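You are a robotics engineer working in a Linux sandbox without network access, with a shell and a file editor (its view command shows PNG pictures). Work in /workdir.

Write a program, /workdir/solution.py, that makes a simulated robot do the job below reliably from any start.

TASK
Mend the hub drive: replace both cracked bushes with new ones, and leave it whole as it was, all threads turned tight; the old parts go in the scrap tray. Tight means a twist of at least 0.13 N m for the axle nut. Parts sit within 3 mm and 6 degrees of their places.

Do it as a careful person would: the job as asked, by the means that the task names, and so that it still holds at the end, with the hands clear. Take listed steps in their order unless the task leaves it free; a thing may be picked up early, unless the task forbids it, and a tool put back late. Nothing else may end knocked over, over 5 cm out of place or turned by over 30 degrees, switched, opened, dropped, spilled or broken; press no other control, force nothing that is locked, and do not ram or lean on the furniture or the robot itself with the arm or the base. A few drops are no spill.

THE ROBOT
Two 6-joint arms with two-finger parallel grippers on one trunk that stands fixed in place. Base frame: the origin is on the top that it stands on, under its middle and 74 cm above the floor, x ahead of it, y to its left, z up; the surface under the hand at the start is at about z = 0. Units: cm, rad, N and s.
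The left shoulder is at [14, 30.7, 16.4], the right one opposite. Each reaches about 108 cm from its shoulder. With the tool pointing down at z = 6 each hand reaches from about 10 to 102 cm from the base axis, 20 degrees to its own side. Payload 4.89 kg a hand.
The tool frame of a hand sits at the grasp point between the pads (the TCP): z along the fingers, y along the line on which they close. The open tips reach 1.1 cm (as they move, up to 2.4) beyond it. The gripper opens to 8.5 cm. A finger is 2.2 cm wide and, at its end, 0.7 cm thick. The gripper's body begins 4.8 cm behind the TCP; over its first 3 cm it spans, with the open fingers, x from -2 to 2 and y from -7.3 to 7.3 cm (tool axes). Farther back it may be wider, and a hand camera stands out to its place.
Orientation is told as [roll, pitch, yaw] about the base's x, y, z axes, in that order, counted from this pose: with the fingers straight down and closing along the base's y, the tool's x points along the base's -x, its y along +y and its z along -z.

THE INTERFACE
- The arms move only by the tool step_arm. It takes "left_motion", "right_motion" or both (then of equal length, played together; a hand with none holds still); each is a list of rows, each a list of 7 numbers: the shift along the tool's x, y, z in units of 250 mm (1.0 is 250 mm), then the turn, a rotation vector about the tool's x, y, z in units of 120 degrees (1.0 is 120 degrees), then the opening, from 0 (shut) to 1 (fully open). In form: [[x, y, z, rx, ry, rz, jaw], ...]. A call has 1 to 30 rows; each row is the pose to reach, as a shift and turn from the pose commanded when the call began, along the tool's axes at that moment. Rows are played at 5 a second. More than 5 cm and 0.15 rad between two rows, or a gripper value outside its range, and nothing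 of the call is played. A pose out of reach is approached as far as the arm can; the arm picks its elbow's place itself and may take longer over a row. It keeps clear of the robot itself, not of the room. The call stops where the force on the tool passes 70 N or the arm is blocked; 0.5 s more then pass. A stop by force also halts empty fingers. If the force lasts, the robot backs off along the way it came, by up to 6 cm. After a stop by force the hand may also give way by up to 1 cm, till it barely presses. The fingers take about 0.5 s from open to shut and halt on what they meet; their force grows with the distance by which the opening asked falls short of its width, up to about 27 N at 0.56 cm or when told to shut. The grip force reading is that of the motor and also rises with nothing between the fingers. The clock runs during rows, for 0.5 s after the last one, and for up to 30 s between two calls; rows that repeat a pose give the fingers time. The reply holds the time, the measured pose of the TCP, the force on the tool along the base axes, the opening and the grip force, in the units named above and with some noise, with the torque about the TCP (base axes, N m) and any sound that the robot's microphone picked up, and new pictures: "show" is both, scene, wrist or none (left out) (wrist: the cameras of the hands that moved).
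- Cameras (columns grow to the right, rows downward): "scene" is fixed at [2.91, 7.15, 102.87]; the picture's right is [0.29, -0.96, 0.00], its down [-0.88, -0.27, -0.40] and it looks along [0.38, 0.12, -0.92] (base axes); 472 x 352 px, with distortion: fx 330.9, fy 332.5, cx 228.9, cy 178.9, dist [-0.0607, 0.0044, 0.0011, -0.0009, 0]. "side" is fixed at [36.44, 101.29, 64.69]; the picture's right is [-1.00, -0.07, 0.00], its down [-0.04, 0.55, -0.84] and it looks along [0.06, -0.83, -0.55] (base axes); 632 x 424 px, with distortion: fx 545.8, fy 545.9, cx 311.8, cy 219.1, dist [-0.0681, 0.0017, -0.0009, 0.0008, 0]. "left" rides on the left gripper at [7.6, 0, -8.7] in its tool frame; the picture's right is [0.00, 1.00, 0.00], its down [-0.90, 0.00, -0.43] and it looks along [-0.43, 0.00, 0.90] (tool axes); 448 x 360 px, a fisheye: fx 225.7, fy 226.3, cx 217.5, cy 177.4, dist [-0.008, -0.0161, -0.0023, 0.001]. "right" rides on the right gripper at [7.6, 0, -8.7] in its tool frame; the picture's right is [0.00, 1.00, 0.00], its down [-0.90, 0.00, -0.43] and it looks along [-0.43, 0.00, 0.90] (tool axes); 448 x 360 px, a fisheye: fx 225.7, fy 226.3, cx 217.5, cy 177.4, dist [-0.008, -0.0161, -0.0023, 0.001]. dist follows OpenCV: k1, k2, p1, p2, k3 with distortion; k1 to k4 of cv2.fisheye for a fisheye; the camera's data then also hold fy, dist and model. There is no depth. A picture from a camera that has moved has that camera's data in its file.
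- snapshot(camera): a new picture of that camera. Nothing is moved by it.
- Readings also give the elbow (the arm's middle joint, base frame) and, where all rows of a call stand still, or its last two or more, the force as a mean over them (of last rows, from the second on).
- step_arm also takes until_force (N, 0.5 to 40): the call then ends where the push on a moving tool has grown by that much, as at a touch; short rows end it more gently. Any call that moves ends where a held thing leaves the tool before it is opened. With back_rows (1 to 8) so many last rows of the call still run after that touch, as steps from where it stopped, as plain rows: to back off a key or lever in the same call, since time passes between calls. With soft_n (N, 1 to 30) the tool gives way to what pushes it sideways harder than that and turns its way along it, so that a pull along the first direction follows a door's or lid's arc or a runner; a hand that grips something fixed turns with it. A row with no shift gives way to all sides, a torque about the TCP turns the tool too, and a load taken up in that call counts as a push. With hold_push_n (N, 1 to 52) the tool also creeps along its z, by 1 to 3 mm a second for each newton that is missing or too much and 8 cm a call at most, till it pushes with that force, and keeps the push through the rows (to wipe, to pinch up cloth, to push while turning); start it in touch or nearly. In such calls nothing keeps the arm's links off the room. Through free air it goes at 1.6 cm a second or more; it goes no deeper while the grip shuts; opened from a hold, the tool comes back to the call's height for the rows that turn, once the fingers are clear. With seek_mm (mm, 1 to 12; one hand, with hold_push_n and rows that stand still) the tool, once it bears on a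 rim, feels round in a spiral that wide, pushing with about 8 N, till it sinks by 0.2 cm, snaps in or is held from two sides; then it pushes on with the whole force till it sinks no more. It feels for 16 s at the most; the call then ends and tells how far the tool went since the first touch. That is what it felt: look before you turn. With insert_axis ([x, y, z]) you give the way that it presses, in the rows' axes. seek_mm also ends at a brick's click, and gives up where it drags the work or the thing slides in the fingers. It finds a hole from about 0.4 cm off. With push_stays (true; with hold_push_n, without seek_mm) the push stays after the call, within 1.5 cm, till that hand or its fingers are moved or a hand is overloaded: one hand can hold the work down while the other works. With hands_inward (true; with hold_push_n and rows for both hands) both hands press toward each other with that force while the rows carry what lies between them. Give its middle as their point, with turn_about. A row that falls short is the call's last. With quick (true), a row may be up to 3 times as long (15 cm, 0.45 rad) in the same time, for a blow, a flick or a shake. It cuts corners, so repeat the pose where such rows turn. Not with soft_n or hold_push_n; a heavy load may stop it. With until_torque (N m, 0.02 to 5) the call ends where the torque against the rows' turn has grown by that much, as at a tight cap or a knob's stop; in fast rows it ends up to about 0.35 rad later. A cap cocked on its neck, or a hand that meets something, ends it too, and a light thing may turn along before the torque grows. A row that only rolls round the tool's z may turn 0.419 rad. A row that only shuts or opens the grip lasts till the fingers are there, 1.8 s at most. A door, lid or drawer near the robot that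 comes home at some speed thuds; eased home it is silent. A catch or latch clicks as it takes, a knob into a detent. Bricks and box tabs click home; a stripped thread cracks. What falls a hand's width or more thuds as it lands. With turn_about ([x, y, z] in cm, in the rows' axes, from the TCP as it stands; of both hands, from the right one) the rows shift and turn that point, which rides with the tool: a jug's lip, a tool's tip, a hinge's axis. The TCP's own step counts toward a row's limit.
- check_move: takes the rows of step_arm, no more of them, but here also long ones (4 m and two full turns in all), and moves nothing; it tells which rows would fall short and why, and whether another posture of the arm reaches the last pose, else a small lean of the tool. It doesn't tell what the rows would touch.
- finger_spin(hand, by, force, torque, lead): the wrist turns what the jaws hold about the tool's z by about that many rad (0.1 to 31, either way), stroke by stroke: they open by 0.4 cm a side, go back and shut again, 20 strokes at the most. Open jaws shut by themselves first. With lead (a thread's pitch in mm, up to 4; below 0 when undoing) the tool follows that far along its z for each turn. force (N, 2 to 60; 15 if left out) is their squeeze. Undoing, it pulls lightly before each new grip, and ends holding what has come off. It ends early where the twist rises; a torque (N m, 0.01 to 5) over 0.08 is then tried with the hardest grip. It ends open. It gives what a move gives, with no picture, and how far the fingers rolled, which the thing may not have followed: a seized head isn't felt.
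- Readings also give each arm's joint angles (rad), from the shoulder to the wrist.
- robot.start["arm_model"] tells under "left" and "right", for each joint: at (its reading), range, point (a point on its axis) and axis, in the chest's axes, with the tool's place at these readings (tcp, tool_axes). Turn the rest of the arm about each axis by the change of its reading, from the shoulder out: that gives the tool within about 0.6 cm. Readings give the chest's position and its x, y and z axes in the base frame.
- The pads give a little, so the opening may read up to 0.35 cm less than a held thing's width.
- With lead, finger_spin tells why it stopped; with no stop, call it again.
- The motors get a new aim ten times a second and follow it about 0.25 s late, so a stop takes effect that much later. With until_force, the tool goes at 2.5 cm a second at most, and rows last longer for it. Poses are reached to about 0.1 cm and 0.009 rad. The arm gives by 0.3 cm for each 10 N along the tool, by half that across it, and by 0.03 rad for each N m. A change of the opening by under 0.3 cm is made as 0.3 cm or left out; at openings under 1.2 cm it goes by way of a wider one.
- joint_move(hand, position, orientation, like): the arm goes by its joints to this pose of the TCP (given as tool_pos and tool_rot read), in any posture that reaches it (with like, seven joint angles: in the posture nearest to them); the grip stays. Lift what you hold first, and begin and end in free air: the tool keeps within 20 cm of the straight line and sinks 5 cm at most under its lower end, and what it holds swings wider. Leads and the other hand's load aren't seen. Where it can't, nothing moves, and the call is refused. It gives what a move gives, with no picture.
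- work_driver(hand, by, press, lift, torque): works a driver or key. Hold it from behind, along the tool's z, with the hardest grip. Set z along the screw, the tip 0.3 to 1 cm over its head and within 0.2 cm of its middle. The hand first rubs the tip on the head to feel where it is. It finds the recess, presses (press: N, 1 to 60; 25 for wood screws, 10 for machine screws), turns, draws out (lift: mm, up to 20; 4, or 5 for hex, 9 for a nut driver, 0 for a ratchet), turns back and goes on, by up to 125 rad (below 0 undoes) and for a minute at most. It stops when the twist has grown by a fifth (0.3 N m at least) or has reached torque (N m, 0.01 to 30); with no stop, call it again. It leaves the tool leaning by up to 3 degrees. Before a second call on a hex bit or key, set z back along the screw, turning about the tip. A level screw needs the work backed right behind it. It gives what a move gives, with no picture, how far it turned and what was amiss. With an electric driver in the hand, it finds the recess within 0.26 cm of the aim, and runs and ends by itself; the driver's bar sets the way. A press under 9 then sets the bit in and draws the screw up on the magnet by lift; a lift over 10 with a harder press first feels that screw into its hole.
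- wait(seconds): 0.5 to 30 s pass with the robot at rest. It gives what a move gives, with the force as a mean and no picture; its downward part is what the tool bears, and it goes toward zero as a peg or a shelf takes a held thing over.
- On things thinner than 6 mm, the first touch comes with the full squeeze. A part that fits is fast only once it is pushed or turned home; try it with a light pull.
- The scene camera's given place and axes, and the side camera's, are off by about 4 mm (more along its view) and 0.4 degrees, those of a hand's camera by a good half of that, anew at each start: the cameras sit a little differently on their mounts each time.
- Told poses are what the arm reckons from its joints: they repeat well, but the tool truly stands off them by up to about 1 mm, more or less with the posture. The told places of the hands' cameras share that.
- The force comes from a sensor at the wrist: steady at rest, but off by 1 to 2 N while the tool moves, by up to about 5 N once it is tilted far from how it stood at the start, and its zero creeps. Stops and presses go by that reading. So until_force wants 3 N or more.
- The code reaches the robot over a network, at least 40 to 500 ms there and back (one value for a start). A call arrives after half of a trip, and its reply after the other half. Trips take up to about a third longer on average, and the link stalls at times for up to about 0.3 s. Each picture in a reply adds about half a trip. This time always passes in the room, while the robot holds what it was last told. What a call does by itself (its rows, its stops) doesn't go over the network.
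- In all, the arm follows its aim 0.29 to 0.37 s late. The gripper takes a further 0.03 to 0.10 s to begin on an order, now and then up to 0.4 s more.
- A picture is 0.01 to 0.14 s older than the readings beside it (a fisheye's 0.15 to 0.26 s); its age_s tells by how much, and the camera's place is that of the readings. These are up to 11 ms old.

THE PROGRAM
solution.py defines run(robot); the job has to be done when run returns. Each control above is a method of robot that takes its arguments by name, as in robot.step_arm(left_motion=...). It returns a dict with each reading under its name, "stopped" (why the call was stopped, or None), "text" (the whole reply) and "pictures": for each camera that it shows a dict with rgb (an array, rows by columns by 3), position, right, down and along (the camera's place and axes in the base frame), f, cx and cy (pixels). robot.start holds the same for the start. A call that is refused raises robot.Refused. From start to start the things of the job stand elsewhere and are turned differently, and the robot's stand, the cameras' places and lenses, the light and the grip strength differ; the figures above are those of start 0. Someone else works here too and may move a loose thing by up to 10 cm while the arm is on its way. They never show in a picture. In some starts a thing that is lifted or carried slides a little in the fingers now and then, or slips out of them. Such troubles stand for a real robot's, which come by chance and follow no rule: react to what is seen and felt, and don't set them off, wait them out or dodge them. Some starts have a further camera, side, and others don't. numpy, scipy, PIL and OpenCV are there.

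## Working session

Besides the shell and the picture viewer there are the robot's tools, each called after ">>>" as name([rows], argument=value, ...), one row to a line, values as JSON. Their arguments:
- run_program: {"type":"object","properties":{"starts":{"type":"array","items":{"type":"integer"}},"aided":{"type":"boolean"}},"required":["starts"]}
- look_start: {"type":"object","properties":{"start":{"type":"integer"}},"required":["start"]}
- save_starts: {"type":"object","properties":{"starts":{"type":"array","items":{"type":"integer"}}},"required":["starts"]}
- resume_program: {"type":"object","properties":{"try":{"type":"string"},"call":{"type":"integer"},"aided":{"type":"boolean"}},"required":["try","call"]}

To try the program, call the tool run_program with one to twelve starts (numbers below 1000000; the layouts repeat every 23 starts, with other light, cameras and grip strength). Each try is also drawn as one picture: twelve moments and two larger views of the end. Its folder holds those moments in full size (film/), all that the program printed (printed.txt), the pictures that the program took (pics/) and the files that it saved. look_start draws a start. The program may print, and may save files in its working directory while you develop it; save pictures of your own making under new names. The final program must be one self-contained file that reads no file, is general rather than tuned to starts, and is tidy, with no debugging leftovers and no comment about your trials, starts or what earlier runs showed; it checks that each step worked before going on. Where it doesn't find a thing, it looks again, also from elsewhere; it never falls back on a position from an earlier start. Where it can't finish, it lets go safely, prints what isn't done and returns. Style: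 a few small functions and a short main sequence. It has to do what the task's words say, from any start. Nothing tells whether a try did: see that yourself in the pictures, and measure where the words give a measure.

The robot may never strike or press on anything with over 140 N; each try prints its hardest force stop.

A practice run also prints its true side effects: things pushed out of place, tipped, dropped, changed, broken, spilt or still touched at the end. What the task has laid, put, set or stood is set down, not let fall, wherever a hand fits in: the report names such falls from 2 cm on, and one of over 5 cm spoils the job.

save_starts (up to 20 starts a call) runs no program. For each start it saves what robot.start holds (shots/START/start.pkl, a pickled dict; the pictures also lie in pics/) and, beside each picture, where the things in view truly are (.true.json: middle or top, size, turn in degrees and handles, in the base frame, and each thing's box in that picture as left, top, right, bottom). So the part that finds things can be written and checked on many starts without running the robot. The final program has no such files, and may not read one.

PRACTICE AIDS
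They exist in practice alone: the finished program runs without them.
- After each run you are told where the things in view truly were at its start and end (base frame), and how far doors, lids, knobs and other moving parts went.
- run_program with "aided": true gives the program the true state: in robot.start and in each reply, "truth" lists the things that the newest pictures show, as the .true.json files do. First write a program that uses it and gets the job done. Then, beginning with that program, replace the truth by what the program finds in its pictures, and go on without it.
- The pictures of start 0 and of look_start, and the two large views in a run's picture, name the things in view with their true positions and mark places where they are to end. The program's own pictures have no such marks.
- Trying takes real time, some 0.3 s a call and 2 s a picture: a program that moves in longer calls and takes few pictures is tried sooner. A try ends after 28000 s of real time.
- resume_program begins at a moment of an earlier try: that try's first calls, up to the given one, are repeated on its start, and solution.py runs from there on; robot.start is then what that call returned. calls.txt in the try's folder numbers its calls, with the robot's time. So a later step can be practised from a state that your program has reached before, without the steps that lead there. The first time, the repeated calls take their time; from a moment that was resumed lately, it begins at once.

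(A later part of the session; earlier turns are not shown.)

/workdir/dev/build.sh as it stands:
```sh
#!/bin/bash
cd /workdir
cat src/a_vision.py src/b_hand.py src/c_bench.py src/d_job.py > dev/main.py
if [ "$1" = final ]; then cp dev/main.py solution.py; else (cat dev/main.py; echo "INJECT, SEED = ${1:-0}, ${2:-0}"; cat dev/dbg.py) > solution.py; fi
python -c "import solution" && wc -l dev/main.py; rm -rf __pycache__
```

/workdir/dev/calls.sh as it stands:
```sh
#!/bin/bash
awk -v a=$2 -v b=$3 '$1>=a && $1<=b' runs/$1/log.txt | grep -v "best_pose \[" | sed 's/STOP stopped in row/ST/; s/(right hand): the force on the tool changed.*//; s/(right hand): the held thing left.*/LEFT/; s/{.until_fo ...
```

>>> run_program(starts=[135,137,138,139], aided=true)

```text
start 135: the program ran to its end; ended at 676 s after 358 calls; force stops 0; side effects: none; picture: runs/041_start135/film.png
truly, at the start (base frame, cm): new bush middle [35.9, -18.0, 1.2], turned 89.0 degrees; new bush middle [45.4, -1.9, 1.2], turned -175.0 degrees; chain sprocket middle [31.5, 3.0, 9.5], turned -90.0 degrees; axle spacer middle [31.5, 3.0, 11.9], turned -90.0 degrees; axle nut middle [31.5, 3.0, 13.2], turned -90.0 degrees; scrap top [18.0, 22.0, 0.4], turned -112.0 degrees; leaflet middle [62.5, 11.8, 13.3], turned -85.0 degrees
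truly, at the end (base frame, cm): new bush middle [35.9, -18.0, 1.2], turned 89.0 degrees; new bush middle [36.7, -8.8, 1.2], turned 81.0 degrees; chain sprocket middle [31.5, 3.0, 9.5], turned -90.0 degrees; axle spacer middle [43.3, 2.8, 0.7], turned 55.0 degrees; axle nut middle [31.3, 15.2, 0.7], turned -176.0 degrees; scrap top [18.0, 22.0, 0.4], turned -112.0 degrees; leaflet middle [62.5, 11.8, 13.3], turned -85.0 degrees; blue plug middle [39.4, -41.6, 0.7], turned -90.0 degrees
noset; noset; cer uu 58s g2.33 b29.0; noset
injected 0 slips 0

start 137: the program ran to its end; ended at 833 s after 393 calls; force stops 0; side effects: none; picture: runs/041_start137/film.png
truly, at the start (base frame, cm): new bush middle [35.7, -19.6, 1.2], turned 116.0 degrees; new bush middle [42.6, 11.6, 1.2], turned -155.0 degrees; chain sprocket middle [31.5, 8.0, 9.5], turned -90.0 degrees; axle spacer middle [31.5, 8.0, 11.9], turned -90.0 degrees; axle nut middle [31.5, 8.0, 13.2], turned -90.0 degrees; scrap top [28.0, 23.1, 0.4], turned -98.0 degrees; leaflet middle [64.0, 20.6, 13.3], turned -90.0 degrees
truly, at the end (base frame, cm): new bush middle [19.7, 4.0, 1.2], turned 125.0 degrees; new bush middle [43.3, 8.0, 1.2], turned 42.0 degrees; chain sprocket middle [31.6, 8.0, 9.5], turned -90.0 degrees; axle spacer middle [43.1, 15.3, 0.7], turned -34.0 degrees; axle nut middle [18.7, 9.1, 0.7], turned 134.0 degrees; scrap top [28.0, 23.1, 0.4], turned -98.0 degrees; blue lead middle [28.6, -39.0, 0.3]; blue plug middle [39.4, -36.6, 0.7], turned -90.0 degrees; scrap tray middle [28.0, 23.1, 1.8], turned -98.0 degrees; blue plug middle [39.4, -41.4, 0.7], turned -90.0 degrees
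                                                                                                          ~~~~^^^
IndexError: list index out of range

injected 0 slips 2

start 138: the program ran to its end; ended at 990 s after 492 calls; force stops 0; side effects: none; picture: runs/041_start138/film.png
truly, at the start (base frame, cm): new bush middle [30.5, 18.4, 1.2], turned -96.0 degrees; new bush middle [18.3, 2.8, 1.2], turned -157.0 degrees; new bush middle [29.0, 10.5, 7.9], turned -90.0 degrees; chain sprocket middle [31.5, 8.0, 9.5], turned -90.0 degrees; axle spacer middle [31.5, 8.0, 11.9], turned -90.0 degrees; axle nut middle [31.5, 8.0, 13.2], turned -90.0 degrees; scrap top [30.7, 29.4, 0.4], turned -103.0 degrees; leaflet middle [58.8, 9.2, 13.3], turned -87.0 degrees; scrap tray middle [30.7, 29.4, 1.8], turned -103.0 degrees
truly, at the end (base frame, cm): new bush middle [43.6, 5.1, 1.2], turned 25.0 degrees; new bush middle [18.3, 2.8, 1.2], turned -157.0 degrees; new bush middle [28.9, 10.6, 7.9], turned -90.0 degrees; chain sprocket middle [31.4, 8.1, 9.5], turned -90.0 degrees; axle spacer middle [30.0, -3.7, 1.2], turned -141.0 degrees; axle nut middle [43.4, 11.7, 0.7], turned 132.0 degrees; scrap top [30.7, 29.4, 0.4], turned -103.0 degrees; blue lead middle [28.6, -39.0, 0.3]; blue plug middle [39.4, -36.6, 0.7], turned -90.0 degrees; leaflet middle [58.8, 9.2, 13.3], turned -87.0 degrees; blue plug middle [39.4, -41.4, 0.7], turned -90.0 degrees
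noset; nut uLu 101s g1.89 b27.1; noset; nut uLUu 167s g1.92 b22.3
injected 0 slips 0

start 139: the program ran to its end; ended at 1056 s after 597 calls; force stops 0; side effects: none; picture: runs/041_start139/film.png
truly, at the start (base frame, cm): new bush middle [22.4, -8.3, 1.2], turned 107.0 degrees; new bush middle [36.6, 3.0, 1.2], turned -161.0 degrees; chain sprocket middle [31.5, 18.0, 9.5], turned -90.0 degrees; axle spacer middle [31.5, 18.0, 11.9], turned -90.0 degrees; axle nut middle [31.5, 18.0, 13.2], turned -90.0 degrees; scrap top [11.1, 13.9, 0.4], turned -47.0 degrees; leaflet middle [56.8, 9.2, 13.3], turned -102.0 degrees; scrap tray middle [11.1, 13.9, 1.8], turned -47.0 degrees
truly, at the end (base frame, cm): new bush middle [22.4, -8.3, 1.2], turned 107.0 degrees; new bush middle [32.5, 29.4, 1.2], turned 134.0 degrees; chain sprocket middle [31.5, 18.0, 9.5], turned -91.0 degrees; axle spacer middle [22.1, 29.7, 0.7], turned -90.0 degrees; axle nut middle [43.2, 18.2, 0.7], turned 115.0 degrees; scrap top [11.1, 13.9, 0.4], turned -47.0 degrees; scrap tray middle [11.1, 13.9, 1.8], turned -47.0 degrees
nopose; nut UUu 109s g1.93 b31.5; cer Slipped; nopick
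injected 0 slips 1
```

```bash
cd /workdir && tail -14 runs/041_start137/log.txt | cut -c1-200; grep -n "TEST\|RESULT\|left the tool" runs/041_start137/log.txt | cut -c1-150; echo; grep -n "TEST\|RESULT\|left the tool" runs/041_start139/log.txt | cut -c1-150;  grep -c "> rummage" runs/041_start139/log.txt; awk '$1>=440' runs/041_start139/log.txt | grep "< look_down\|< reach_for\|TRUE axle nut\|< seen" | cut -c1-150 | head -24
```

```text
 393   832  < tray_in [[28.01 22.95  0.  ],[0.14 0.99 0.  ]]
 393   832  < tray_in [[28.07 22.97  0.  ],[0.14 0.99 0.  ]]
 393   832 > seen new bush [view,view,view,view] [44.53 -1.24  0.65]
 393   832 < seen []
 393   832 Traceback (most recent call last):
  File "solution.py", line 1177, in run
    _run(_Proxy(robot))
    ~~~~^^^^^^^^^^^^^^^
  File "solution.py", line 1234, in _run
    res.append(f"{part.name[-3:]} {''.join(('UL' if abs(t) > 0.05 else 'ul')[p.lying] for p, t in first)} {t1 - t0:.0f}s g{g} b{apart(left[0].middle, spot):.1f}")
                                                                                                                                      ~~~~^^^
IndexError: list index out of range

 393   832 mount [np.float64(0.0413), np.float64(0.04348), np.float64(-0.19042), np.float64(-0.00392), np.float64(0.00449), np.float64(0.00085)] axis [31.55  7.99  0.  ] -0.001628494565568502
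245: 148   340 TEST axle nut Place(middle=array([31.95, -4.01,  0.95]), yaw=np.float64(1.34), lying=True) [31.47 -6.06  0.95]
387: 207   459  . r [23.59, 5.87, 17.41] [0.005, -0.007, 0.861] F [0.1, 0.1, -0.5] Tz 0.0 gap 0.0  STOP stopped in row 4 (right hand): the held thing 
389: 207   459 RESULT FAIL the axle nut has slipped from the fingers
502: 260   557  . r [43.21, 7.96, 18.11] [-0.003, 0.003, 3.061] F [0.1, 0.1, 0.2] Tz 0.01 gap 0.0  STOP stopped in row 8 (right hand): the held thing 
504: 260   557 RESULT FAIL the new bush has slipped from the fingers
645: 330   700 TEST spacer Place(middle=array([42.56, -3.02,  0.65]), yaw=-0.5235987755982988, lying=False) [44.53 -1.24  0.65]

304: 178   316 TEST axle nut Place(middle=array([19.75, 20.38,  0.65]), yaw=np.float64(3.581592653589793), lying=False) [19.26 22.88  0.65]
478: 258   457 RESULT nut UUu 109s g1.93 b31.5
552: 300   529 TEST spacer Place(middle=array([22.17, 29.54,  0.65]), yaw=0.0, lying=False) [20.48 31.58  0.65]
633: 345   566      . r [32.5, 29.51, 7.32] [0.0, 0.0, -1.646] F [-0.4, 0.4, -0.7] Tz 0.02 gap 0.0 {'until_force': 6} STOP stopped in row 6 (right han
639: 345   566 RESULT FAIL the new bush has slipped from the fingers
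7
 441   738  < reach_for False
 445   743  < look_down Pl([43.18 18.11  0.65],0.44,False)
 445   743   < seen [Pl([22.15 -8.74  1.2 ],0.00,False)]
 445   743    < seen [Pl([22.15 -8.74  1.2 ],0.00,False)]
 449   752  < reach_for False
 474   815 < seen [Pl([43.23 18.14  0.65],0.40,False)]
 478   820  < look_down Pl([43.19 18.13  0.65],0.42,False)
 478   820   < seen [Pl([22.49 -8.43  1.25],1.00,True)]
 478   820    < seen [Pl([22.49 -8.43  1.25],1.00,True)]
 481   827  < reach_for False
 485   831  < look_down Pl([43.3  18.19  0.65],0.32,False)
 485   831   < seen []
 485   831    < seen []
 489   838  < reach_for False
 493   841  < look_down Pl([43.22 18.2   0.65],0.30,False)
 493   841   < seen []
 493   841    < seen []
 499   850  < reach_for False
 503   857  < look_down Pl([43.1  18.13  0.65],0.40,False)
 503   857   < seen []
 503   857    < seen []
 509   866  < reach_for False
 514   875  < look_down Pl([43.25 18.23  0.65],0.40,False)
 514   875   < seen []
```

```bash
cd /workdir && grep -h "^INJECT" runs/034_*/solution.py | sort | uniq -c; R=$(grep -h "^INJECT" runs/034_*/solution.py | head -1 | sed 's/.*= \([0-9.]*\),.*/\1/'); dev/build.sh $R 7; grep "^INJECT" solution.py
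```

```text
     10 INJECT, SEED = 0.007, 11
1092 dev/main.py
INJECT, SEED = 0.007, 7
```

>>> run_program(starts=[140,141,142,143,144,145,146,147,148,149], aided=true)

```text
start 140: the program ran to its end; ended at 1337 s after 670 calls; force stops 0; side effects: none; picture: runs/042_start140/film.png
truly, at the start (base frame, cm): new bush middle [36.7, -6.8, 1.2], turned -92.0 degrees; new bush middle [18.0, 5.1, 1.2], turned -32.0 degrees; chain sprocket middle [31.5, 8.0, 9.5], turned -90.0 degrees; axle spacer middle [31.5, 8.0, 11.9], turned -90.0 degrees; axle nut middle [31.5, 8.0, 13.2], turned -90.0 degrees; scrap top [25.0, 24.6, 0.4], turned -121.0 degrees; leaflet middle [55.0, 5.8, 13.3], turned -76.0 degrees
truly, at the end (base frame, cm): new bush middle [34.1, 10.6, 7.9], turned -145.0 degrees; new bush middle [34.1, 5.5, 7.9], turned -46.0 degrees; chain sprocket middle [31.5, 8.0, 9.5], turned -90.0 degrees; axle spacer middle [31.6, 8.0, 11.9], turned -168.0 degrees; axle nut middle [22.8, 7.7, 0.7], turned -178.0 degrees; cracked bush middle [26.3, 26.4, 1.6], turned -155.0 degrees; cracked bush middle [23.8, 22.6, 1.6], turned -64.0 degrees; scrap top [25.0, 24.6, 0.4], turned -121.0 degrees; scrap tray middle [25.0, 24.6, 1.8], turned -121.0 degrees; leaflet middle [55.0, 5.8, 13.3], turned -76.0 degrees
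Stopped: no axle nut is to be found where it can be taken up. Not done: build drive
injected 8 slips 0

start 141: the program ran to its end; ended at 698 s after 325 calls; force stops 0; side effects: none; picture: runs/042_start141/film.png
truly, at the start (base frame, cm): new bush middle [43.7, -1.8, 1.2], turned -179.0 degrees; new bush middle [33.4, -9.9, 1.2], turned 125.0 degrees; chain sprocket middle [31.5, 3.0, 9.5], turned -90.0 degrees; axle spacer middle [31.5, 3.0, 11.9], turned -90.0 degrees; axle nut middle [31.5, 3.0, 13.2], turned -90.0 degrees; scrap top [34.5, 23.3, 0.4], turned -114.0 degrees; leaflet middle [60.9, 0.7, 13.3], turned -80.0 degrees; scrap tray middle [34.5, 23.3, 1.8], turned -114.0 degrees
truly, at the end (base frame, cm): new bush middle [34.1, 5.5, 7.9], turned -150.0 degrees; new bush middle [34.0, 0.5, 7.9], turned -180.0 degrees; chain sprocket middle [31.5, 3.0, 9.5], turned -91.0 degrees; axle spacer middle [31.5, 2.9, 11.9], turned -69.0 degrees; axle nut middle [31.5, 3.0, 13.2], turned 39.0 degrees; cracked bush middle [35.7, 25.6, 1.6], turned -139.0 degrees; cracked bush middle [33.5, 21.1, 1.6], turned -49.0 degrees; scrap top [34.5, 23.3, 0.4], turned -114.0 degrees; scrap tray middle [34.5, 23.3, 1.8], turned -114.0 degrees; leaflet middle [60.9, 0.7, 13.3], turned -80.0 degrees
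injected 1 slips 0

start 142: the program ran to its end; ended at 1221 s after 598 calls; force stops 0; side effects: none; picture: runs/042_start142/film.png
truly, at the start (base frame, cm): new bush middle [26.4, -9.2, 1.2], turned 168.0 degrees; new bush middle [26.2, -4.1, 1.2], turned 72.0 degrees; chain sprocket middle [31.5, 13.0, 9.5], turned -90.0 degrees; axle spacer middle [31.5, 13.0, 11.9], turned -90.0 degrees; axle nut middle [31.5, 13.0, 13.2], turned -90.0 degrees; scrap top [36.1, 28.7, 0.4], turned -74.0 degrees; leaflet middle [60.4, 4.3, 13.3], turned -88.0 degrees; scrap tray middle [36.1, 28.7, 1.8], turned -74.0 degrees
truly, at the end (base frame, cm): new bush middle [34.1, 15.6, 7.9], turned -149.0 degrees; new bush middle [34.0, 10.5, 7.9], turned 119.0 degrees; chain sprocket middle [31.5, 13.0, 9.5], turned -90.0 degrees; axle spacer middle [31.4, 13.0, 11.9], turned -88.0 degrees; axle nut middle [31.5, 13.0, 13.2], turned -4.0 degrees; cracked bush middle [35.4, 30.8, 1.6], turned 86.0 degrees; cracked bush middle [36.8, 26.1, 1.6], turned -49.0 degrees; scrap top [36.1, 28.6, 0.4], turned -74.0 degrees; scrap tray middle [36.1, 28.6, 1.8], turned -74.0 degrees; leaflet middle [60.4, 4.3, 13.3], turned -88.0 degrees
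injected 8 slips 3

start 143: the program ran to its end; ended at 937 s after 498 calls; force stops 0; side effects: none; picture: runs/042_start143/film.png
truly, at the start (base frame, cm): new bush middle [21.1, -4.6, 1.2], turned 109.0 degrees; new bush middle [33.8, -10.0, 1.2], turned 11.0 degrees; chain sprocket middle [31.5, 3.0, 9.5], turned -90.0 degrees; axle spacer middle [31.5, 3.0, 11.9], turned -90.0 degrees; axle nut middle [31.5, 3.0, 13.2], turned -90.0 degrees; scrap top [17.2, 9.6, 0.4], turned -96.0 degrees; leaflet middle [51.8, 15.4, 13.3], turned -89.0 degrees
truly, at the end (base frame, cm): new bush middle [31.3, -0.5, 9.2], turned 152.0 degrees; new bush middle [32.4, -9.0, 1.2], turned -137.0 degrees; new bush middle [29.0, 5.5, 7.9], turned -90.0 degrees; new bush middle [29.0, 0.5, 7.9], turned -90.0 degrees; chain sprocket middle [30.8, 24.0, 1.8], turned -91.0 degrees; axle spacer middle [28.8, -14.7, 0.7], turned -91.0 degrees; axle nut middle [41.5, -11.1, 0.7], turned -80.0 degrees; cracked bush middle [17.2, 12.1, 1.6], turned -139.0 degrees; cracked bush middle [17.1, 7.2, 1.6], turned -49.0 degrees; scrap top [17.2, 9.6, 0.4], turned -96.0 degrees; leaflet middle [51.8, 15.4, 13.3], turned -89.0 degrees; scrap tray middle [17.2, 9.6, 1.8], turned -96.0 degrees; blue plug middle [39.4, -41.6, 0.7], turned -90.0 degrees
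Stopped: the new bush doesn't go into its place. Not done: swap bushes, build drive
injected 8 slips 0

start 144: the program ran to its end; ended at 2180 s after 1180 calls; force stops 0; side effects: rh old1 was dropped, not set down; picture: runs/042_start144/film.png
truly, at the start (base frame, cm): new bush middle [22.6, -19.5, 1.2], turned -106.0 degrees; new bush middle [45.3, 3.1, 1.2], turned -101.0 degrees; chain sprocket middle [31.5, 8.0, 9.5], turned -90.0 degrees; axle spacer middle [31.5, 8.0, 11.9], turned -90.0 degrees; axle nut middle [31.5, 8.0, 13.2], turned -90.0 degrees; scrap top [32.8, 22.9, 0.4], turned -102.0 degrees; leaflet middle [59.6, 12.5, 13.3], turned -93.0 degrees
truly, at the end (base frame, cm): new bush middle [34.0, 10.6, 7.9], turned -61.0 degrees; new bush middle [34.0, 5.5, 7.9], turned 19.0 degrees; chain sprocket middle [31.5, 8.0, 9.5], turned -90.0 degrees; axle spacer middle [31.5, 8.0, 11.9], turned 114.0 degrees; axle nut middle [21.9, 12.0, 1.0], turned -152.0 degrees; cracked bush middle [28.7, -10.3, 1.7], turned 20.0 degrees; cracked bush middle [30.0, -1.4, 1.7], turned 92.0 degrees; scrap top [26.7, -5.7, 0.4], turned -88.0 degrees; scrap tray middle [26.7, -5.7, 1.8], turned -88.0 degrees; leaflet middle [59.6, 12.5, 13.3], turned -93.0 degrees
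Not done: one cracked bush isn't in the scrap tray; no cracked bush is to be found where it can be taken up.
Stopped: the axle nut doesn't go into its place. Not done: build drive
injected 12 slips 3

start 145: the program ran to its end; ended at 911 s after 435 calls; force stops 0; side effects: none; picture: runs/042_start145/film.png
truly, at the start (base frame, cm): new bush middle [23.2, -17.3, 1.2], turned -16.0 degrees; new bush middle [46.1, 12.4, 1.2], turned 104.0 degrees; chain sprocket middle [31.5, 8.0, 9.5], turned -90.0 degrees; axle spacer middle [31.5, 8.0, 11.9], turned -90.0 degrees; axle nut middle [31.5, 8.0, 13.2], turned -90.0 degrees; scrap top [23.8, 24.8, 0.4], turned -88.0 degrees; leaflet middle [62.2, 15.9, 13.3], turned -89.0 degrees
truly, at the end (base frame, cm): new bush middle [32.9, -0.7, 1.3], turned -57.0 degrees; new bush middle [35.8, 0.2, 1.3], turned 163.0 degrees; new bush middle [29.0, 10.5, 7.9], turned -90.0 degrees; new bush middle [29.0, 5.5, 7.9], turned -90.0 degrees; chain sprocket middle [42.5, 35.5, 1.8], turned -89.0 degrees; axle spacer middle [22.5, -4.8, 0.7], turned -46.0 degrees; axle nut middle [42.3, -2.9, 0.7], turned 11.0 degrees; cracked bush middle [23.4, 27.0, 1.6], turned -109.0 degrees; cracked bush middle [23.9, 22.4, 1.6], turned -64.0 degrees; scrap top [23.8, 24.8, 0.4], turned -88.0 degrees; scrap tray middle [23.8, 24.8, 1.8], turned -88.0 degrees
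Stopped: no new bush is to be found where it can be taken up. Not done: swap bushes, build drive
injected 5 slips 0

start 146: the program ran to its end; ended at 1086 s after 635 calls; force stops 0; side effects: none; picture: runs/042_start146/film.png
truly, at the start (base frame, cm): new bush middle [22.4, -13.1, 1.2], turned -93.0 degrees; new bush middle [18.4, -21.3, 1.2], turned -115.0 degrees; chain sprocket middle [31.5, 3.0, 9.5], turned -90.0 degrees; axle spacer middle [31.5, 3.0, 11.9], turned -90.0 degrees; axle nut middle [31.5, 3.0, 13.2], turned -90.0 degrees; scrap top [28.5, 23.5, 0.4], turned -71.0 degrees; leaflet middle [53.9, 15.4, 13.3], turned -90.0 degrees; scrap tray middle [28.5, 23.5, 1.8], turned -71.0 degrees
truly, at the end (base frame, cm): new bush middle [34.1, 5.5, 7.9], turned 16.0 degrees; new bush middle [34.1, 0.5, 7.9], turned -124.0 degrees; chain sprocket middle [31.5, 2.9, 9.5], turned -90.0 degrees; axle spacer middle [31.5, 3.0, 11.9], turned -46.0 degrees; axle nut middle [20.2, -0.6, 0.7], turned 132.0 degrees; cracked bush middle [27.6, 25.8, 1.6], turned -94.0 degrees; cracked bush middle [29.3, 21.1, 1.6], turned -49.0 degrees; scrap top [28.5, 23.6, 0.4], turned -71.0 degrees; scrap tray middle [28.5, 23.6, 1.8], turned -71.0 degrees; leaflet middle [53.9, 15.4, 13.3], turned -90.0 degrees
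Stopped: the axle nut doesn't go into its place. Not done: build drive
injected 10 slips 2

start 147: the program ran to its end; ended at 1427 s after 677 calls; force stops 0; side effects: none; picture: runs/042_start147/film.png
truly, at the start (base frame, cm): new bush middle [20.2, -14.3, 1.2], turned 7.0 degrees; new bush middle [17.4, 4.9, 1.2], turned 108.0 degrees; chain sprocket middle [31.5, 8.0, 9.5], turned -90.0 degrees; axle spacer middle [31.5, 8.0, 11.9], turned -90.0 degrees; axle nut middle [31.5, 8.0, 13.2], turned -90.0 degrees; scrap top [17.3, 16.6, 0.4], turned 148.0 degrees; leaflet middle [55.9, 17.6, 13.3], turned -89.0 degrees; blue plug middle [39.4, -36.6, 0.7], turned -90.0 degrees; blue plug middle [39.4, -41.4, 0.7], turned -90.0 degrees
truly, at the end (base frame, cm): new bush middle [34.0, 5.5, 7.9], turned -158.0 degrees; new bush middle [22.3, 8.6, 1.2], turned 122.0 degrees; new bush middle [29.0, 10.6, 7.9], turned -90.0 degrees; new bush middle [29.0, 5.4, 7.9], turned -90.0 degrees; chain sprocket middle [34.2, 28.8, 1.8], turned -90.0 degrees; axle spacer middle [41.3, -4.7, 0.7], turned -106.0 degrees; axle nut middle [21.8, -4.0, 0.7], turned 41.0 degrees; cracked bush middle [27.1, 7.3, 9.2], turned -27.0 degrees; cracked bush middle [15.3, 17.6, 1.6], turned -4.0 degrees; scrap top [17.5, 16.2, 0.4], turned 148.0 degrees; scrap tray middle [17.5, 16.2, 1.8], turned 148.0 degrees
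Not done: one cracked bush isn't in the scrap tray; no cracked bush is to be found where it can be taken up.
Stopped: no new bush is to be found where it can be taken up. Not done: swap bushes, build drive
injected 2 slips 0

start 148: the program ran to its end; ended at 822 s after 443 calls; force stops 0; side effects: none; picture: runs/042_start148/film.png
truly, at the start (base frame, cm): new bush middle [31.6, -4.4, 1.2], turned 86.0 degrees; new bush middle [15.1, 12.9, 1.2], turned 42.0 degrees; chain sprocket middle [31.5, 8.0, 9.5], turned -90.0 degrees; axle spacer middle [31.5, 8.0, 11.9], turned -90.0 degrees; axle nut middle [31.5, 8.0, 13.2], turned -90.0 degrees; scrap top [28.0, 27.2, 0.4], turned -109.0 degrees; leaflet middle [54.8, -2.3, 13.3], turned -88.0 degrees
truly, at the end (base frame, cm): new bush middle [34.0, 5.5, 7.9], turned 163.0 degrees; new bush middle [34.1, 10.5, 7.9], turned 88.0 degrees; chain sprocket middle [31.5, 8.0, 9.5], turned -90.0 degrees; axle spacer middle [31.5, 7.9, 11.9], turned -104.0 degrees; axle nut middle [31.5, 8.0, 13.2], turned -130.0 degrees; cracked bush middle [28.7, 29.3, 1.6], turned 123.0 degrees; cracked bush middle [27.4, 25.0, 1.6], turned -79.0 degrees; scrap top [28.0, 27.2, 0.4], turned -109.0 degrees; leaflet middle [54.8, -2.3, 13.3], turned -88.0 degrees; scrap tray middle [28.0, 27.2, 1.8], turned -109.0 degrees
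injected 5 slips 1

start 149: the program ran to its end; ended at 1259 s after 559 calls; force stops 0; side effects: rh old0 was dropped, not set down; picture: runs/042_start149/film.png
truly, at the start (base frame, cm): new bush middle [35.7, -10.2, 1.2], turned -137.0 degrees; new bush middle [37.6, 17.5, 1.2], turned 135.0 degrees; chain sprocket middle [31.5, 3.0, 9.5], turned -90.0 degrees; axle spacer middle [31.5, 3.0, 11.9], turned -90.0 degrees; axle nut middle [31.5, 3.0, 13.2], turned -90.0 degrees; scrap top [21.5, 21.3, 0.4], turned -120.0 degrees; leaflet middle [62.4, -4.4, 13.3], turned -87.0 degrees; scrap tray middle [21.5, 21.3, 1.8], turned -120.0 degrees; blue plug middle [39.4, -41.6, 0.7], turned -90.0 degrees
truly, at the end (base frame, cm): new bush middle [34.0, 0.5, 7.9], turned -76.0 degrees; new bush middle [34.0, 5.5, 7.9], turned -180.0 degrees; chain sprocket middle [31.5, 3.0, 9.5], turned -90.0 degrees; axle spacer middle [31.5, 3.0, 11.9], turned -16.0 degrees; axle nut middle [31.5, 3.0, 13.2], turned 49.0 degrees; cracked bush middle [18.2, 20.6, 1.6], turned 77.0 degrees; cracked bush middle [22.8, 23.5, 1.6], turned -64.0 degrees; scrap top [21.5, 21.3, 0.4], turned -120.0 degrees; scrap tray middle [21.5, 21.3, 1.8], turned -120.0 degrees; leaflet middle [62.4, -4.4, 13.3], turned -87.0 degrees
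Not done: one cracked bush isn't in the scrap tray; no cracked bush is to be found where it can be taken up.
injected 5 slips 1
```

```bash
cd /workdir && grep -h "^injected" runs/034_*/printed.txt | tr '\n' ';'; echo; for s in 140 145 147 149; do echo "== $s"; grep -n "INJECT\|left the tool\|Lost" runs/042_start$s/log.txt | cut -c1-90 | tail -5; done
```

```text
injected 0 slips 0;injected 4 slips 1;injected 6 slips 0;injected 5 slips 0;injected 1 slips 0;injected 1 slips 0;injected 5 slips 0;injected 3 slips 0;injected 2 slips 0;injected 2 slips 0;
== 140
1498: 661  1329     ! fetch Lost no axle nut is to be found where it can be taken up
1499: 661  1329    ! bring Lost no axle nut is to be found where it can be taken up
1500: 661  1329   ! fit_part Lost no axle nut is to be found where it can be taken up
1501: 661  1329  ! fit_nut Lost no axle nut is to be found where it can be taken up
1502: 661  1329 ! build_drive Lost no axle nut is to be found where it can be taken up
== 145
561: 257   506    INJECT new bush 3 9
928: 429   904    ! fetch Lost no new bush is to be found where it can be taken up
929: 429   904   ! bring Lost no new bush is to be found where it can be taken up
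930: 429   904  ! fit_part Lost no new bush is to be found where it can be taken up
931: 429   904 ! swap_bushes Lost no new bush is to be found where it can be taken up
== 147
792: 395   826    INJECT new bush 3 9
1436: 674  1420    ! fetch Lost no new bush is to be found where it can be taken up
1437: 674  1420   ! bring Lost no new bush is to be found where it can be taken up
1438: 674  1420  ! fit_part Lost no new bush is to be found where it can be taken up
1439: 674  1420 ! swap_bushes Lost no new bush is to be found where it can be taken up
== 149
373: 200   409    INJECT spacer 3 9
480: 250   515      INJECT cracked bush 2 8
532: 272   566      INJECT cracked bush 13 15
672: 366   845    ! fetch Lost no cracked bush is to be found where it can be taken up
673: 366   845   ! take_off Lost no cracked bush is to be found where it can be taken up
```

```bash
cd /workdir && f(){ dev/calls.sh 042_start$1 $2 $3 135 | grep "TRUE $4\|< look_down\|< best_pose\|ST \|< rummage\|< take_hold\|fit \|make_way T\|> reach_for" | head -$5; }; echo == 140; n=$(grep INJECT runs/042_start140/log.txt | tail -1 | awk '{print $1}'); f 140 $n 661 "axle nut" 16; echo == 145; f 145 257 429 "new bush (3" 26; echo == 147; f 147 395 674 "new bush (22" 22
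```

```text
== 140
 451 925 < best_pose Po([23.66 10.36 2.77],0.00,-0.30)
 454 931 . TRUE axle nut (22.8, 7.7, 0.7) -178.0 0
 454 931 < look_down Pl([22.74 7.66 0.65],0.44,False)
 455 931 < best_pose Po([22.15 7.39 2.77],0.44,-0.30)
 457 934 < look_down Pl([22.78 7.68 0.65],0.50,False)
 457 934 > reach_for axle nut Pl([22.78 7.68 0.65],0.50,False)
 458 934 < best_pose Po([22.2 7.37 2.77],0.50,-0.30)
 460 940 . r [22.28, 7.37, 11.23] [-0.003, -0.3, 0.503] F [-0.7, 0.0, 3.1] Tz 0.02 gap 3.6 uf6 ST 4 
 461 940 < best_pose Po([22.22 8.02 2.77],-0.55,-0.30)
 464 945 < look_down Pl([22.75 7.68 0.65],0.56,False)
 464 945 > reach_for axle nut Pl([22.75 7.68 0.65],0.56,False)
 465 945 < best_pose Po([22.17 7.98 2.77],-0.49,-0.30)
 467 951 . r [22.19, 7.98, 11.22] [0.005, -0.3, -0.492] F [-0.6, -0.7, 1.2] Tz 0.03 gap 3.6 uf6 ST 4 
 468 951 < best_pose Po([22.17 7.98 2.77],-0.49,-0.30)
 471 954 < look_down Pl([22.77 7.7 0.65],0.56,False)
 471 954 > reach_for axle nut Pl([22.77 7.7 0.65],0.56,False)
== 145
 258 509 < best_pose Po([29.88 -2.92 3.2 ],1.83,0)
 261 513 . TRUE new bush (32.9, -0.7, 1.3) -57.0 90
 261 513 . TRUE new bush (35.8, 0.2, 1.3) 163.0 90
 272 529 < best_pose Po([36.41 0.29 3.25],-0.05,0.30)
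 275 533 < look_down Pl([35.75 0.29 1.25],1.14,True)
 275 533 > reach_for new bush Pl([35.75 0.29 1.25],1.14,True)
 276 533 < best_pose Po([35.38 -0.52 2.56],-2.00,0.85)
 278 543 . r [35.4, -0.59, 8.18] [0.002, 0.853, -2.0] F [1.6, -0.8, -1.1] Tz 0.08 gap 4.24 uf6 ST 6 
 279 543 < best_pose Po([36.11 -0.22 3.25],-0.95,0.30)
 282 548 < look_down Pl([35.63 0.23 1.25],1.28,True)
 282 548 > reach_for new bush Pl([35.63 0.23 1.25],1.28,True)
 284 548 < best_pose Po([35.91 1.18 2.78],-1.86,-0.35)
 286 557 . r [35.88, 1.14, 8.89] [-0.002, -0.349, -1.864] F [0.7, 1.7, 1.3] Tz 0.0 gap 4.24 uf6 ST 5 
 287 557 < best_pose Po([35.63 0.23 3.25],0.49,0)
 290 564 < look_down Pl([35.74 0.36 1.25],1.16,True)
 290 564 > reach_for new bush Pl([35.74 0.36 1.25],1.16,True)
 291 564 < best_pose Po([35.37 0.52 2.55],-0.41,0)
 293 572 . r [35.35, 0.51, 8.65] [0.005, 0.002, -0.408] F [0.1, -0.2, 0.8] Tz 0.0 gap 4.24 uf6 ST 5 
 294 572 < best_pose Po([35.37 0.86 3.25],2.21,0.30)
 297 579 < look_down Pl([32.9 -0.53 1.25],0.48,True)
 298 579 < best_pose Po([32.72 -1.12 3.25],1.27,-0.30)
 300 583 < look_down Pl([35.74 0.32 1.25],1.38,True)
 308 600 < rummage []
 315 624 < rummage []
 322 647 < rummage []
 333 670 < best_pose Po([32.69 -1.26 3.25],0.81,-0.30)
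== 147
 396 830 < best_pose Po([17.41 4.83 3.2 ],1.31,0)
 400 835 . TRUE new bush (22.2, 8.7, 1.3) 122.0 90
 400 835 < look_down Pl([22.23 8.86 1.25],0.34,True)
 401 835 < best_pose Po([22.23 8.86 3.25],-0.45,0)
 403 840 < look_down Pl([22.35 8.72 1.25],0.60,True)
 403 840 > reach_for new bush Pl([22.35 8.72 1.25],0.60,True)
 404 840 < best_pose Po([21.53 8.16 2.78],0.60,-0.35)
 407 849 fit new bush [Pl([22.36 8.82 1.25],0.54,True),0.92] from Pl([22.35 8.72 1.25],0.60,True)
 409 852 . r [21.59, 8.23, 5.57] [0.002, -0.347, 0.597] F [-0.4, -0.1, -0.9] Tz 0.02 gap 4.23 uf6 ST 3 
 410 852 < best_pose Po([22. 9.23 3.25],-0.97,-0.30)
 413 858 < look_down Pl([ 20.1 -14.14 1.2 ],0.52,False)
 414 858 < best_pose Po([ 20.1 -14.14 3.2 ],-1.05,0)
 416 862 < look_down Pl([ 20.23 -14.26 1.2 ],0.52,False)
 416 862 > reach_for new bush Pl([ 20.23 -14.26 1.2 ],0.52,False)
 417 862 < best_pose Po([ 20.23 -14.26 3.2 ],-1.05,0)
 420 869 fit new bush [Pl([ 20.23 -14.29 1.2 ],0.53,False),0.92] from Pl([ 20.23 -14.26 1.2 ],0.52,False)
 423 875 < take_hold True
 427 886 fit new bush [Pl([34.14 5.63 16.02],3.93,False),0.79] from Pl([34.12 5.52 16.02],3.93,False)
 437 906 . r [34.06, 5.4, 11.45] [0.0, 0.003, 2.362] F [0.0, 0.0, 3.0] Tz 0.05 gap 0.0 uf14 ST 16 
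 449 925 < best_pose Po([22.23 8.72 3.25],0.06,0)
 452 929 < look_down Pl([22.29 8.74 1.25],0.52,True)
 452 929 > reach_for new bush Pl([22.29 8.74 1.25],0.52,True)
```

```bash
cd /workdir && f(){ dev/calls.sh 042_start$1 $2 $3 125 | grep "TRUE $4\|< look_down\|ST \|< rummage\|< take_hold\|fit \|make_way T\|INJECT" | head -$5; }; echo == 147; n=$(grep INJECT runs/042_start147/log.txt | head -1 | awk '{print $1}'); f 147 $n 380 "cracked" 14; echo == 149; f 149 272 366 "cracked" 14; echo == 144; grep "INJECT\|left the tool\|fetch Lost\|TRUE scrap tray" runs/042_start144/log.txt | cut -c1-70 | head -14;  echo == 143; grep "INJECT\|< has_slid\|< feel_in\|< press_home" runs/042_start143/log.txt | cut -c1-50 | tr -s ' ' | tr '\n' ';'; echo; echo == 146; grep "INJECT\|< has_slid\|< feel_in\|left the tool" runs/042_start146/log.txt | cut -c1-40 | tr -s ' ' | tail -14 | tr '\n' ';'
```

```text
== 147
 112 251 INJECT cracked bush 2 8
 116 258 . TRUE cracked bush (27.0, 7.6, 9.3) -28.0 90
 133 291 < rummage [Pl([27.05 7.67 9.25],1.08,True)]
 137 305 < look_down Pl([27. 7.64 9.25],1.00,True)
 141 312 fit cracked bush [Pl([27.12 7.76 9.25],1.06,True),0.82] from Pl([27. 7.64 9.25],1.00,True)
 143 316 . r [26.58, 6.91, 11.63] [0.002, -0.352, 1.002] F [-0.7, -0.1, -1.0] Tz -0.02 gap 3.75 uf6 ST 7 
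 147 320 < look_down Pl([26.93 7.75 9.25],0.86,True)
 151 327 fit cracked bush [Pl([27.25 7.55 9.25],0.90,True),0.54] from Pl([26.93 7.75 9.25],0.86,True)
 153 331 . r [26.94, 7.89, 11.35] [0.009, -0.002, -0.71] F [-0.1, 0.3, 0.9] Tz 0.0 gap 3.75 uf6 ST 8 
 157 335 < look_down Pl([26.99 7.6 9.25],1.06,True)
 161 343 fit cracked bush [Pl([27.14 7.76 9.25],1.04,True),0.82] from Pl([26.99 7.6 9.25],1.06,True)
 163 347 . r [26.66, 6.89, 11.57] [0.002, -0.349, 1.061] F [-1.3, -0.3, 0.8] Tz -0.04 gap 3.75 uf6 ST 8 
 167 351 < look_down Pl([27.14 7.72 9.25],1.10,True)
 171 359 fit cracked bush [Pl([27.09 7.68 9.25],1.11,True),0.49] from Pl([27.14 7.72 9.25],1.10,True)
== 149
 272 566 INJECT cracked bush 13 15
 276 576 . TRUE cracked bush (18.2, 20.6, 1.6) 77.0 90
 292 607 < rummage []
 299 636 < rummage []
 306 660 < rummage []
 322 698 < rummage []
 329 727 < rummage []
 336 753 < rummage []
 352 790 < rummage []
 359 819 < rummage []
 366 845 < rummage []
== 144
   9    15   . TRUE scrap tray (32.8, 22.9, 1.8) -102.0 0
  85   179     . r [44.01, 17.04, 3.99] [-0.004, -0.005, -0.076] F [-0
  99   198    . r [44.78, 16.71, 12.23] [-0.004, 0.0, -0.263] F [-0.7,
 157   313     INJECT cracked bush 8 18
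 186   372       . TRUE scrap tray (32.7, 22.8, 1.8) -101.0 0
 206   404       . TRUE scrap tray (32.5, 22.8, 1.8) -101.0 0
 224   439       . TRUE scrap tray (14.7, 5.4, 2.9) -109.0 9
 234   453       . TRUE scrap tray (14.7, 5.5, 2.9) -109.0 9
 254   483       . TRUE scrap tray (14.9, 5.3, 2.9) -111.0 9
 264   500       . TRUE scrap tray (14.8, 5.3, 2.9) -111.0 9
 314   615       . TRUE scrap tray (14.6, 5.2, 2.9) -109.0 9
 334   651      INJECT cracked bush 4 7
 338   657       . TRUE scrap tray (26.0, -5.5, 3.1) -91.0 16
 416   818       . TRUE scrap tray (26.0, -5.2, 3.1) -91.0 16
== 143
 73 154 INJECT axle nut 9 12; 89 177 INJECT axle nut 5 9; 181 362 INJECT new bush 9 12; 215 427 INJECT new bush 4 9; 233 453 INJECT new bush 3 15; 268 513 INJECT new bush 1 6; 302 568 INJECT new bush 7 12; 371 704 < has_slid False; 372 708 < feel_in False; 393 746 < has_slid False; 394 749 < feel_in False; 415 787 < has_slid False; 416 791 < feel_in False; 437 829 < has_slid False; 438 832 < feel_in False; 459 870 < has_slid False; 460 874 < feel_in False; 481 912 < has_slid False; 482 915 < feel_in False; 487 927 INJECT new bush 7 14;
== 146
 356 626 < feel_in True; 376 659 < has_slid False; 385 678 < feel_in True; 401 703 INJECT spacer 3 9; 419 731 < has_slid False; 422 739 < feel_in True; 439 764 . r [20.58, 13.73, 10.8] ; 462 786 INJECT axle nut 2 9; 484 819 . r [19.88, 10.2, 17.48; 500 842 INJECT axle nut 18 23; 563 971 INJECT axle nut 3 10; 580 998 INJECT axle nut 7 9; 610 1055 INJECT axle nut 1 9; 623 1078 INJECT axle nut 2 9;
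```

```bash
cd /workdir && dev/calls.sh 042_start144 157 216 140 | grep "TRUE cr\|TRUE scrap\|< look_down\|ST \|< rummage\|take_hold\|fit \|best_pose\|gap 2" | head -36; sed -n '/    def plan_grasp/,/    def find_tray/p' src/c_bench.py
```

```text
 162 327 > take_hold cracked bush Pl([34.05 10.51 7.96],0.00,False)
 164 330 < take_hold False
 168 337 . TRUE cracked bush (33.4, 25.4, 1.6) -154.0 0
 168 337 . TRUE cracked bush (37.2, 26.8, 1.6) 6.0 180
 172 346 < rummage [Pl([37.11 26.78 1.6 ],0.00,False)]
 173 346 < best_pose Po([37.11 25.99 4.15],1.57,-0.30)
 176 358 < look_down Pl([37.09 26.78 1.6 ],0.00,False)
 177 358 < best_pose Po([37.29 26.02 4.15],1.83,-0.30)
 180 365 fit cracked bush [Pl([37.18 26.77 1.6 ],0.02,False),0.74] from Pl([37.09 26.78 1.6 ],0.00,False)
 182 368 . r [37.43, 26.09, 5.33] [0.0, -0.295, 1.829] F [1.1, -0.4, -0.1] Tz 0.01 gap 3.81 uf6 ST 7 
 183 368 < best_pose Po([36.89 26.02 4.15],1.31,-0.30)
 186 372 . TRUE cracked bush (33.2, 25.4, 1.6) -153.0 0
 186 372 . TRUE cracked bush (37.0, 26.8, 1.6) 7.0 180
 186 372 . TRUE scrap tray (32.7, 22.8, 1.8) -101.0 0
 186 372 < look_down Pl([36.88 26.82 1.6 ],0.00,False)
 187 372 < best_pose Po([36.88 26.82 4.15],2.36,0)
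 190 380 fit cracked bush [Pl([37.04 26.78 1.6 ],-0.05,False),0.74] from Pl([36.88 26.82 1.6 ],0.00,False)
 192 383 . r [37.0, 26.71, 5.74] [-0.007, 0.005, 2.354] F [-0.7, -1.1, 1.3] Tz 0.03 gap 3.75 uf6 ST 6 
 193 383 < best_pose Po([36.68 26.06 4.15],1.31,-0.30)
 196 388 < look_down Pl([36.86 26.81 1.6 ],0.00,False)
 197 388 < best_pose Po([36.47 26.13 4.15],1.05,-0.30)
 200 395 fit cracked bush [Pl([36.93 26.84 1.6 ],0.06,False),0.85] from Pl([36.86 26.81 1.6 ],0.00,False)
 202 398 . r [36.56, 26.16, 5.91] [-0.009, -0.297, 1.045] F [1.3, -1.6, -0.8] Tz 0.09 gap 3.81 uf6 ST 5 
 203 398 < best_pose Po([36.1 27.01 4.15],-0.26,-0.30)
 206 404 . TRUE cracked bush (33.1, 25.4, 1.6) -153.0 0
 206 404 . TRUE cracked bush (36.8, 26.8, 1.6) 7.0 180
 206 404 . TRUE scrap tray (32.5, 22.8, 1.8) -101.0 0
 206 404 < look_down Pl([36.84 26.78 1.6 ],0.00,False)
 207 404 < best_pose Po([36.07 26.99 4.15],-0.26,-0.30)
 210 410 fit cracked bush [Pl([36.79 26.77 1.6 ],-0.02,False),0.78] from Pl([36.84 26.78 1.6 ],0.00,False)
 212 414 > take_hold cracked bush Pl([36.79 26.77 1.6 ],-0.02,False)
 213 420 . r [36.04, 26.99, 4.18] [-0.002, -0.3, -0.262] F [0.4, -0.9, 0.3] Tz 0.09 gap 2.48 
 213 420 < take_hold True
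 214 420 < best_pose Po([19.02 9.51 3.78],-0.33,-0.30)
 215 422 . r [36.04, 26.98, 18.5] [0.0, -0.302, -0.262] F [-0.1, -1.2, -3.9] Tz 0.06 gap 2.48 
 216 425 . r [19.03, 9.45, 18.68] [0.003, -0.302, -0.334] F [0.1, -1.3, -3.7] Tz 0.08 gap 2.48 
    def plan_grasp(self, part, place, others=()):
        heights = self.heights(place)
        for other in others:
            heights = np.maximum(heights, 5 * (distances(other.middle) < 1))
        if part is SPROCKET:
            heights[heights < 6] = 0
        return self.best_pose(self.grasps(part, place), part.jaw, heights, place.lying)

    def find_tray(self):
```

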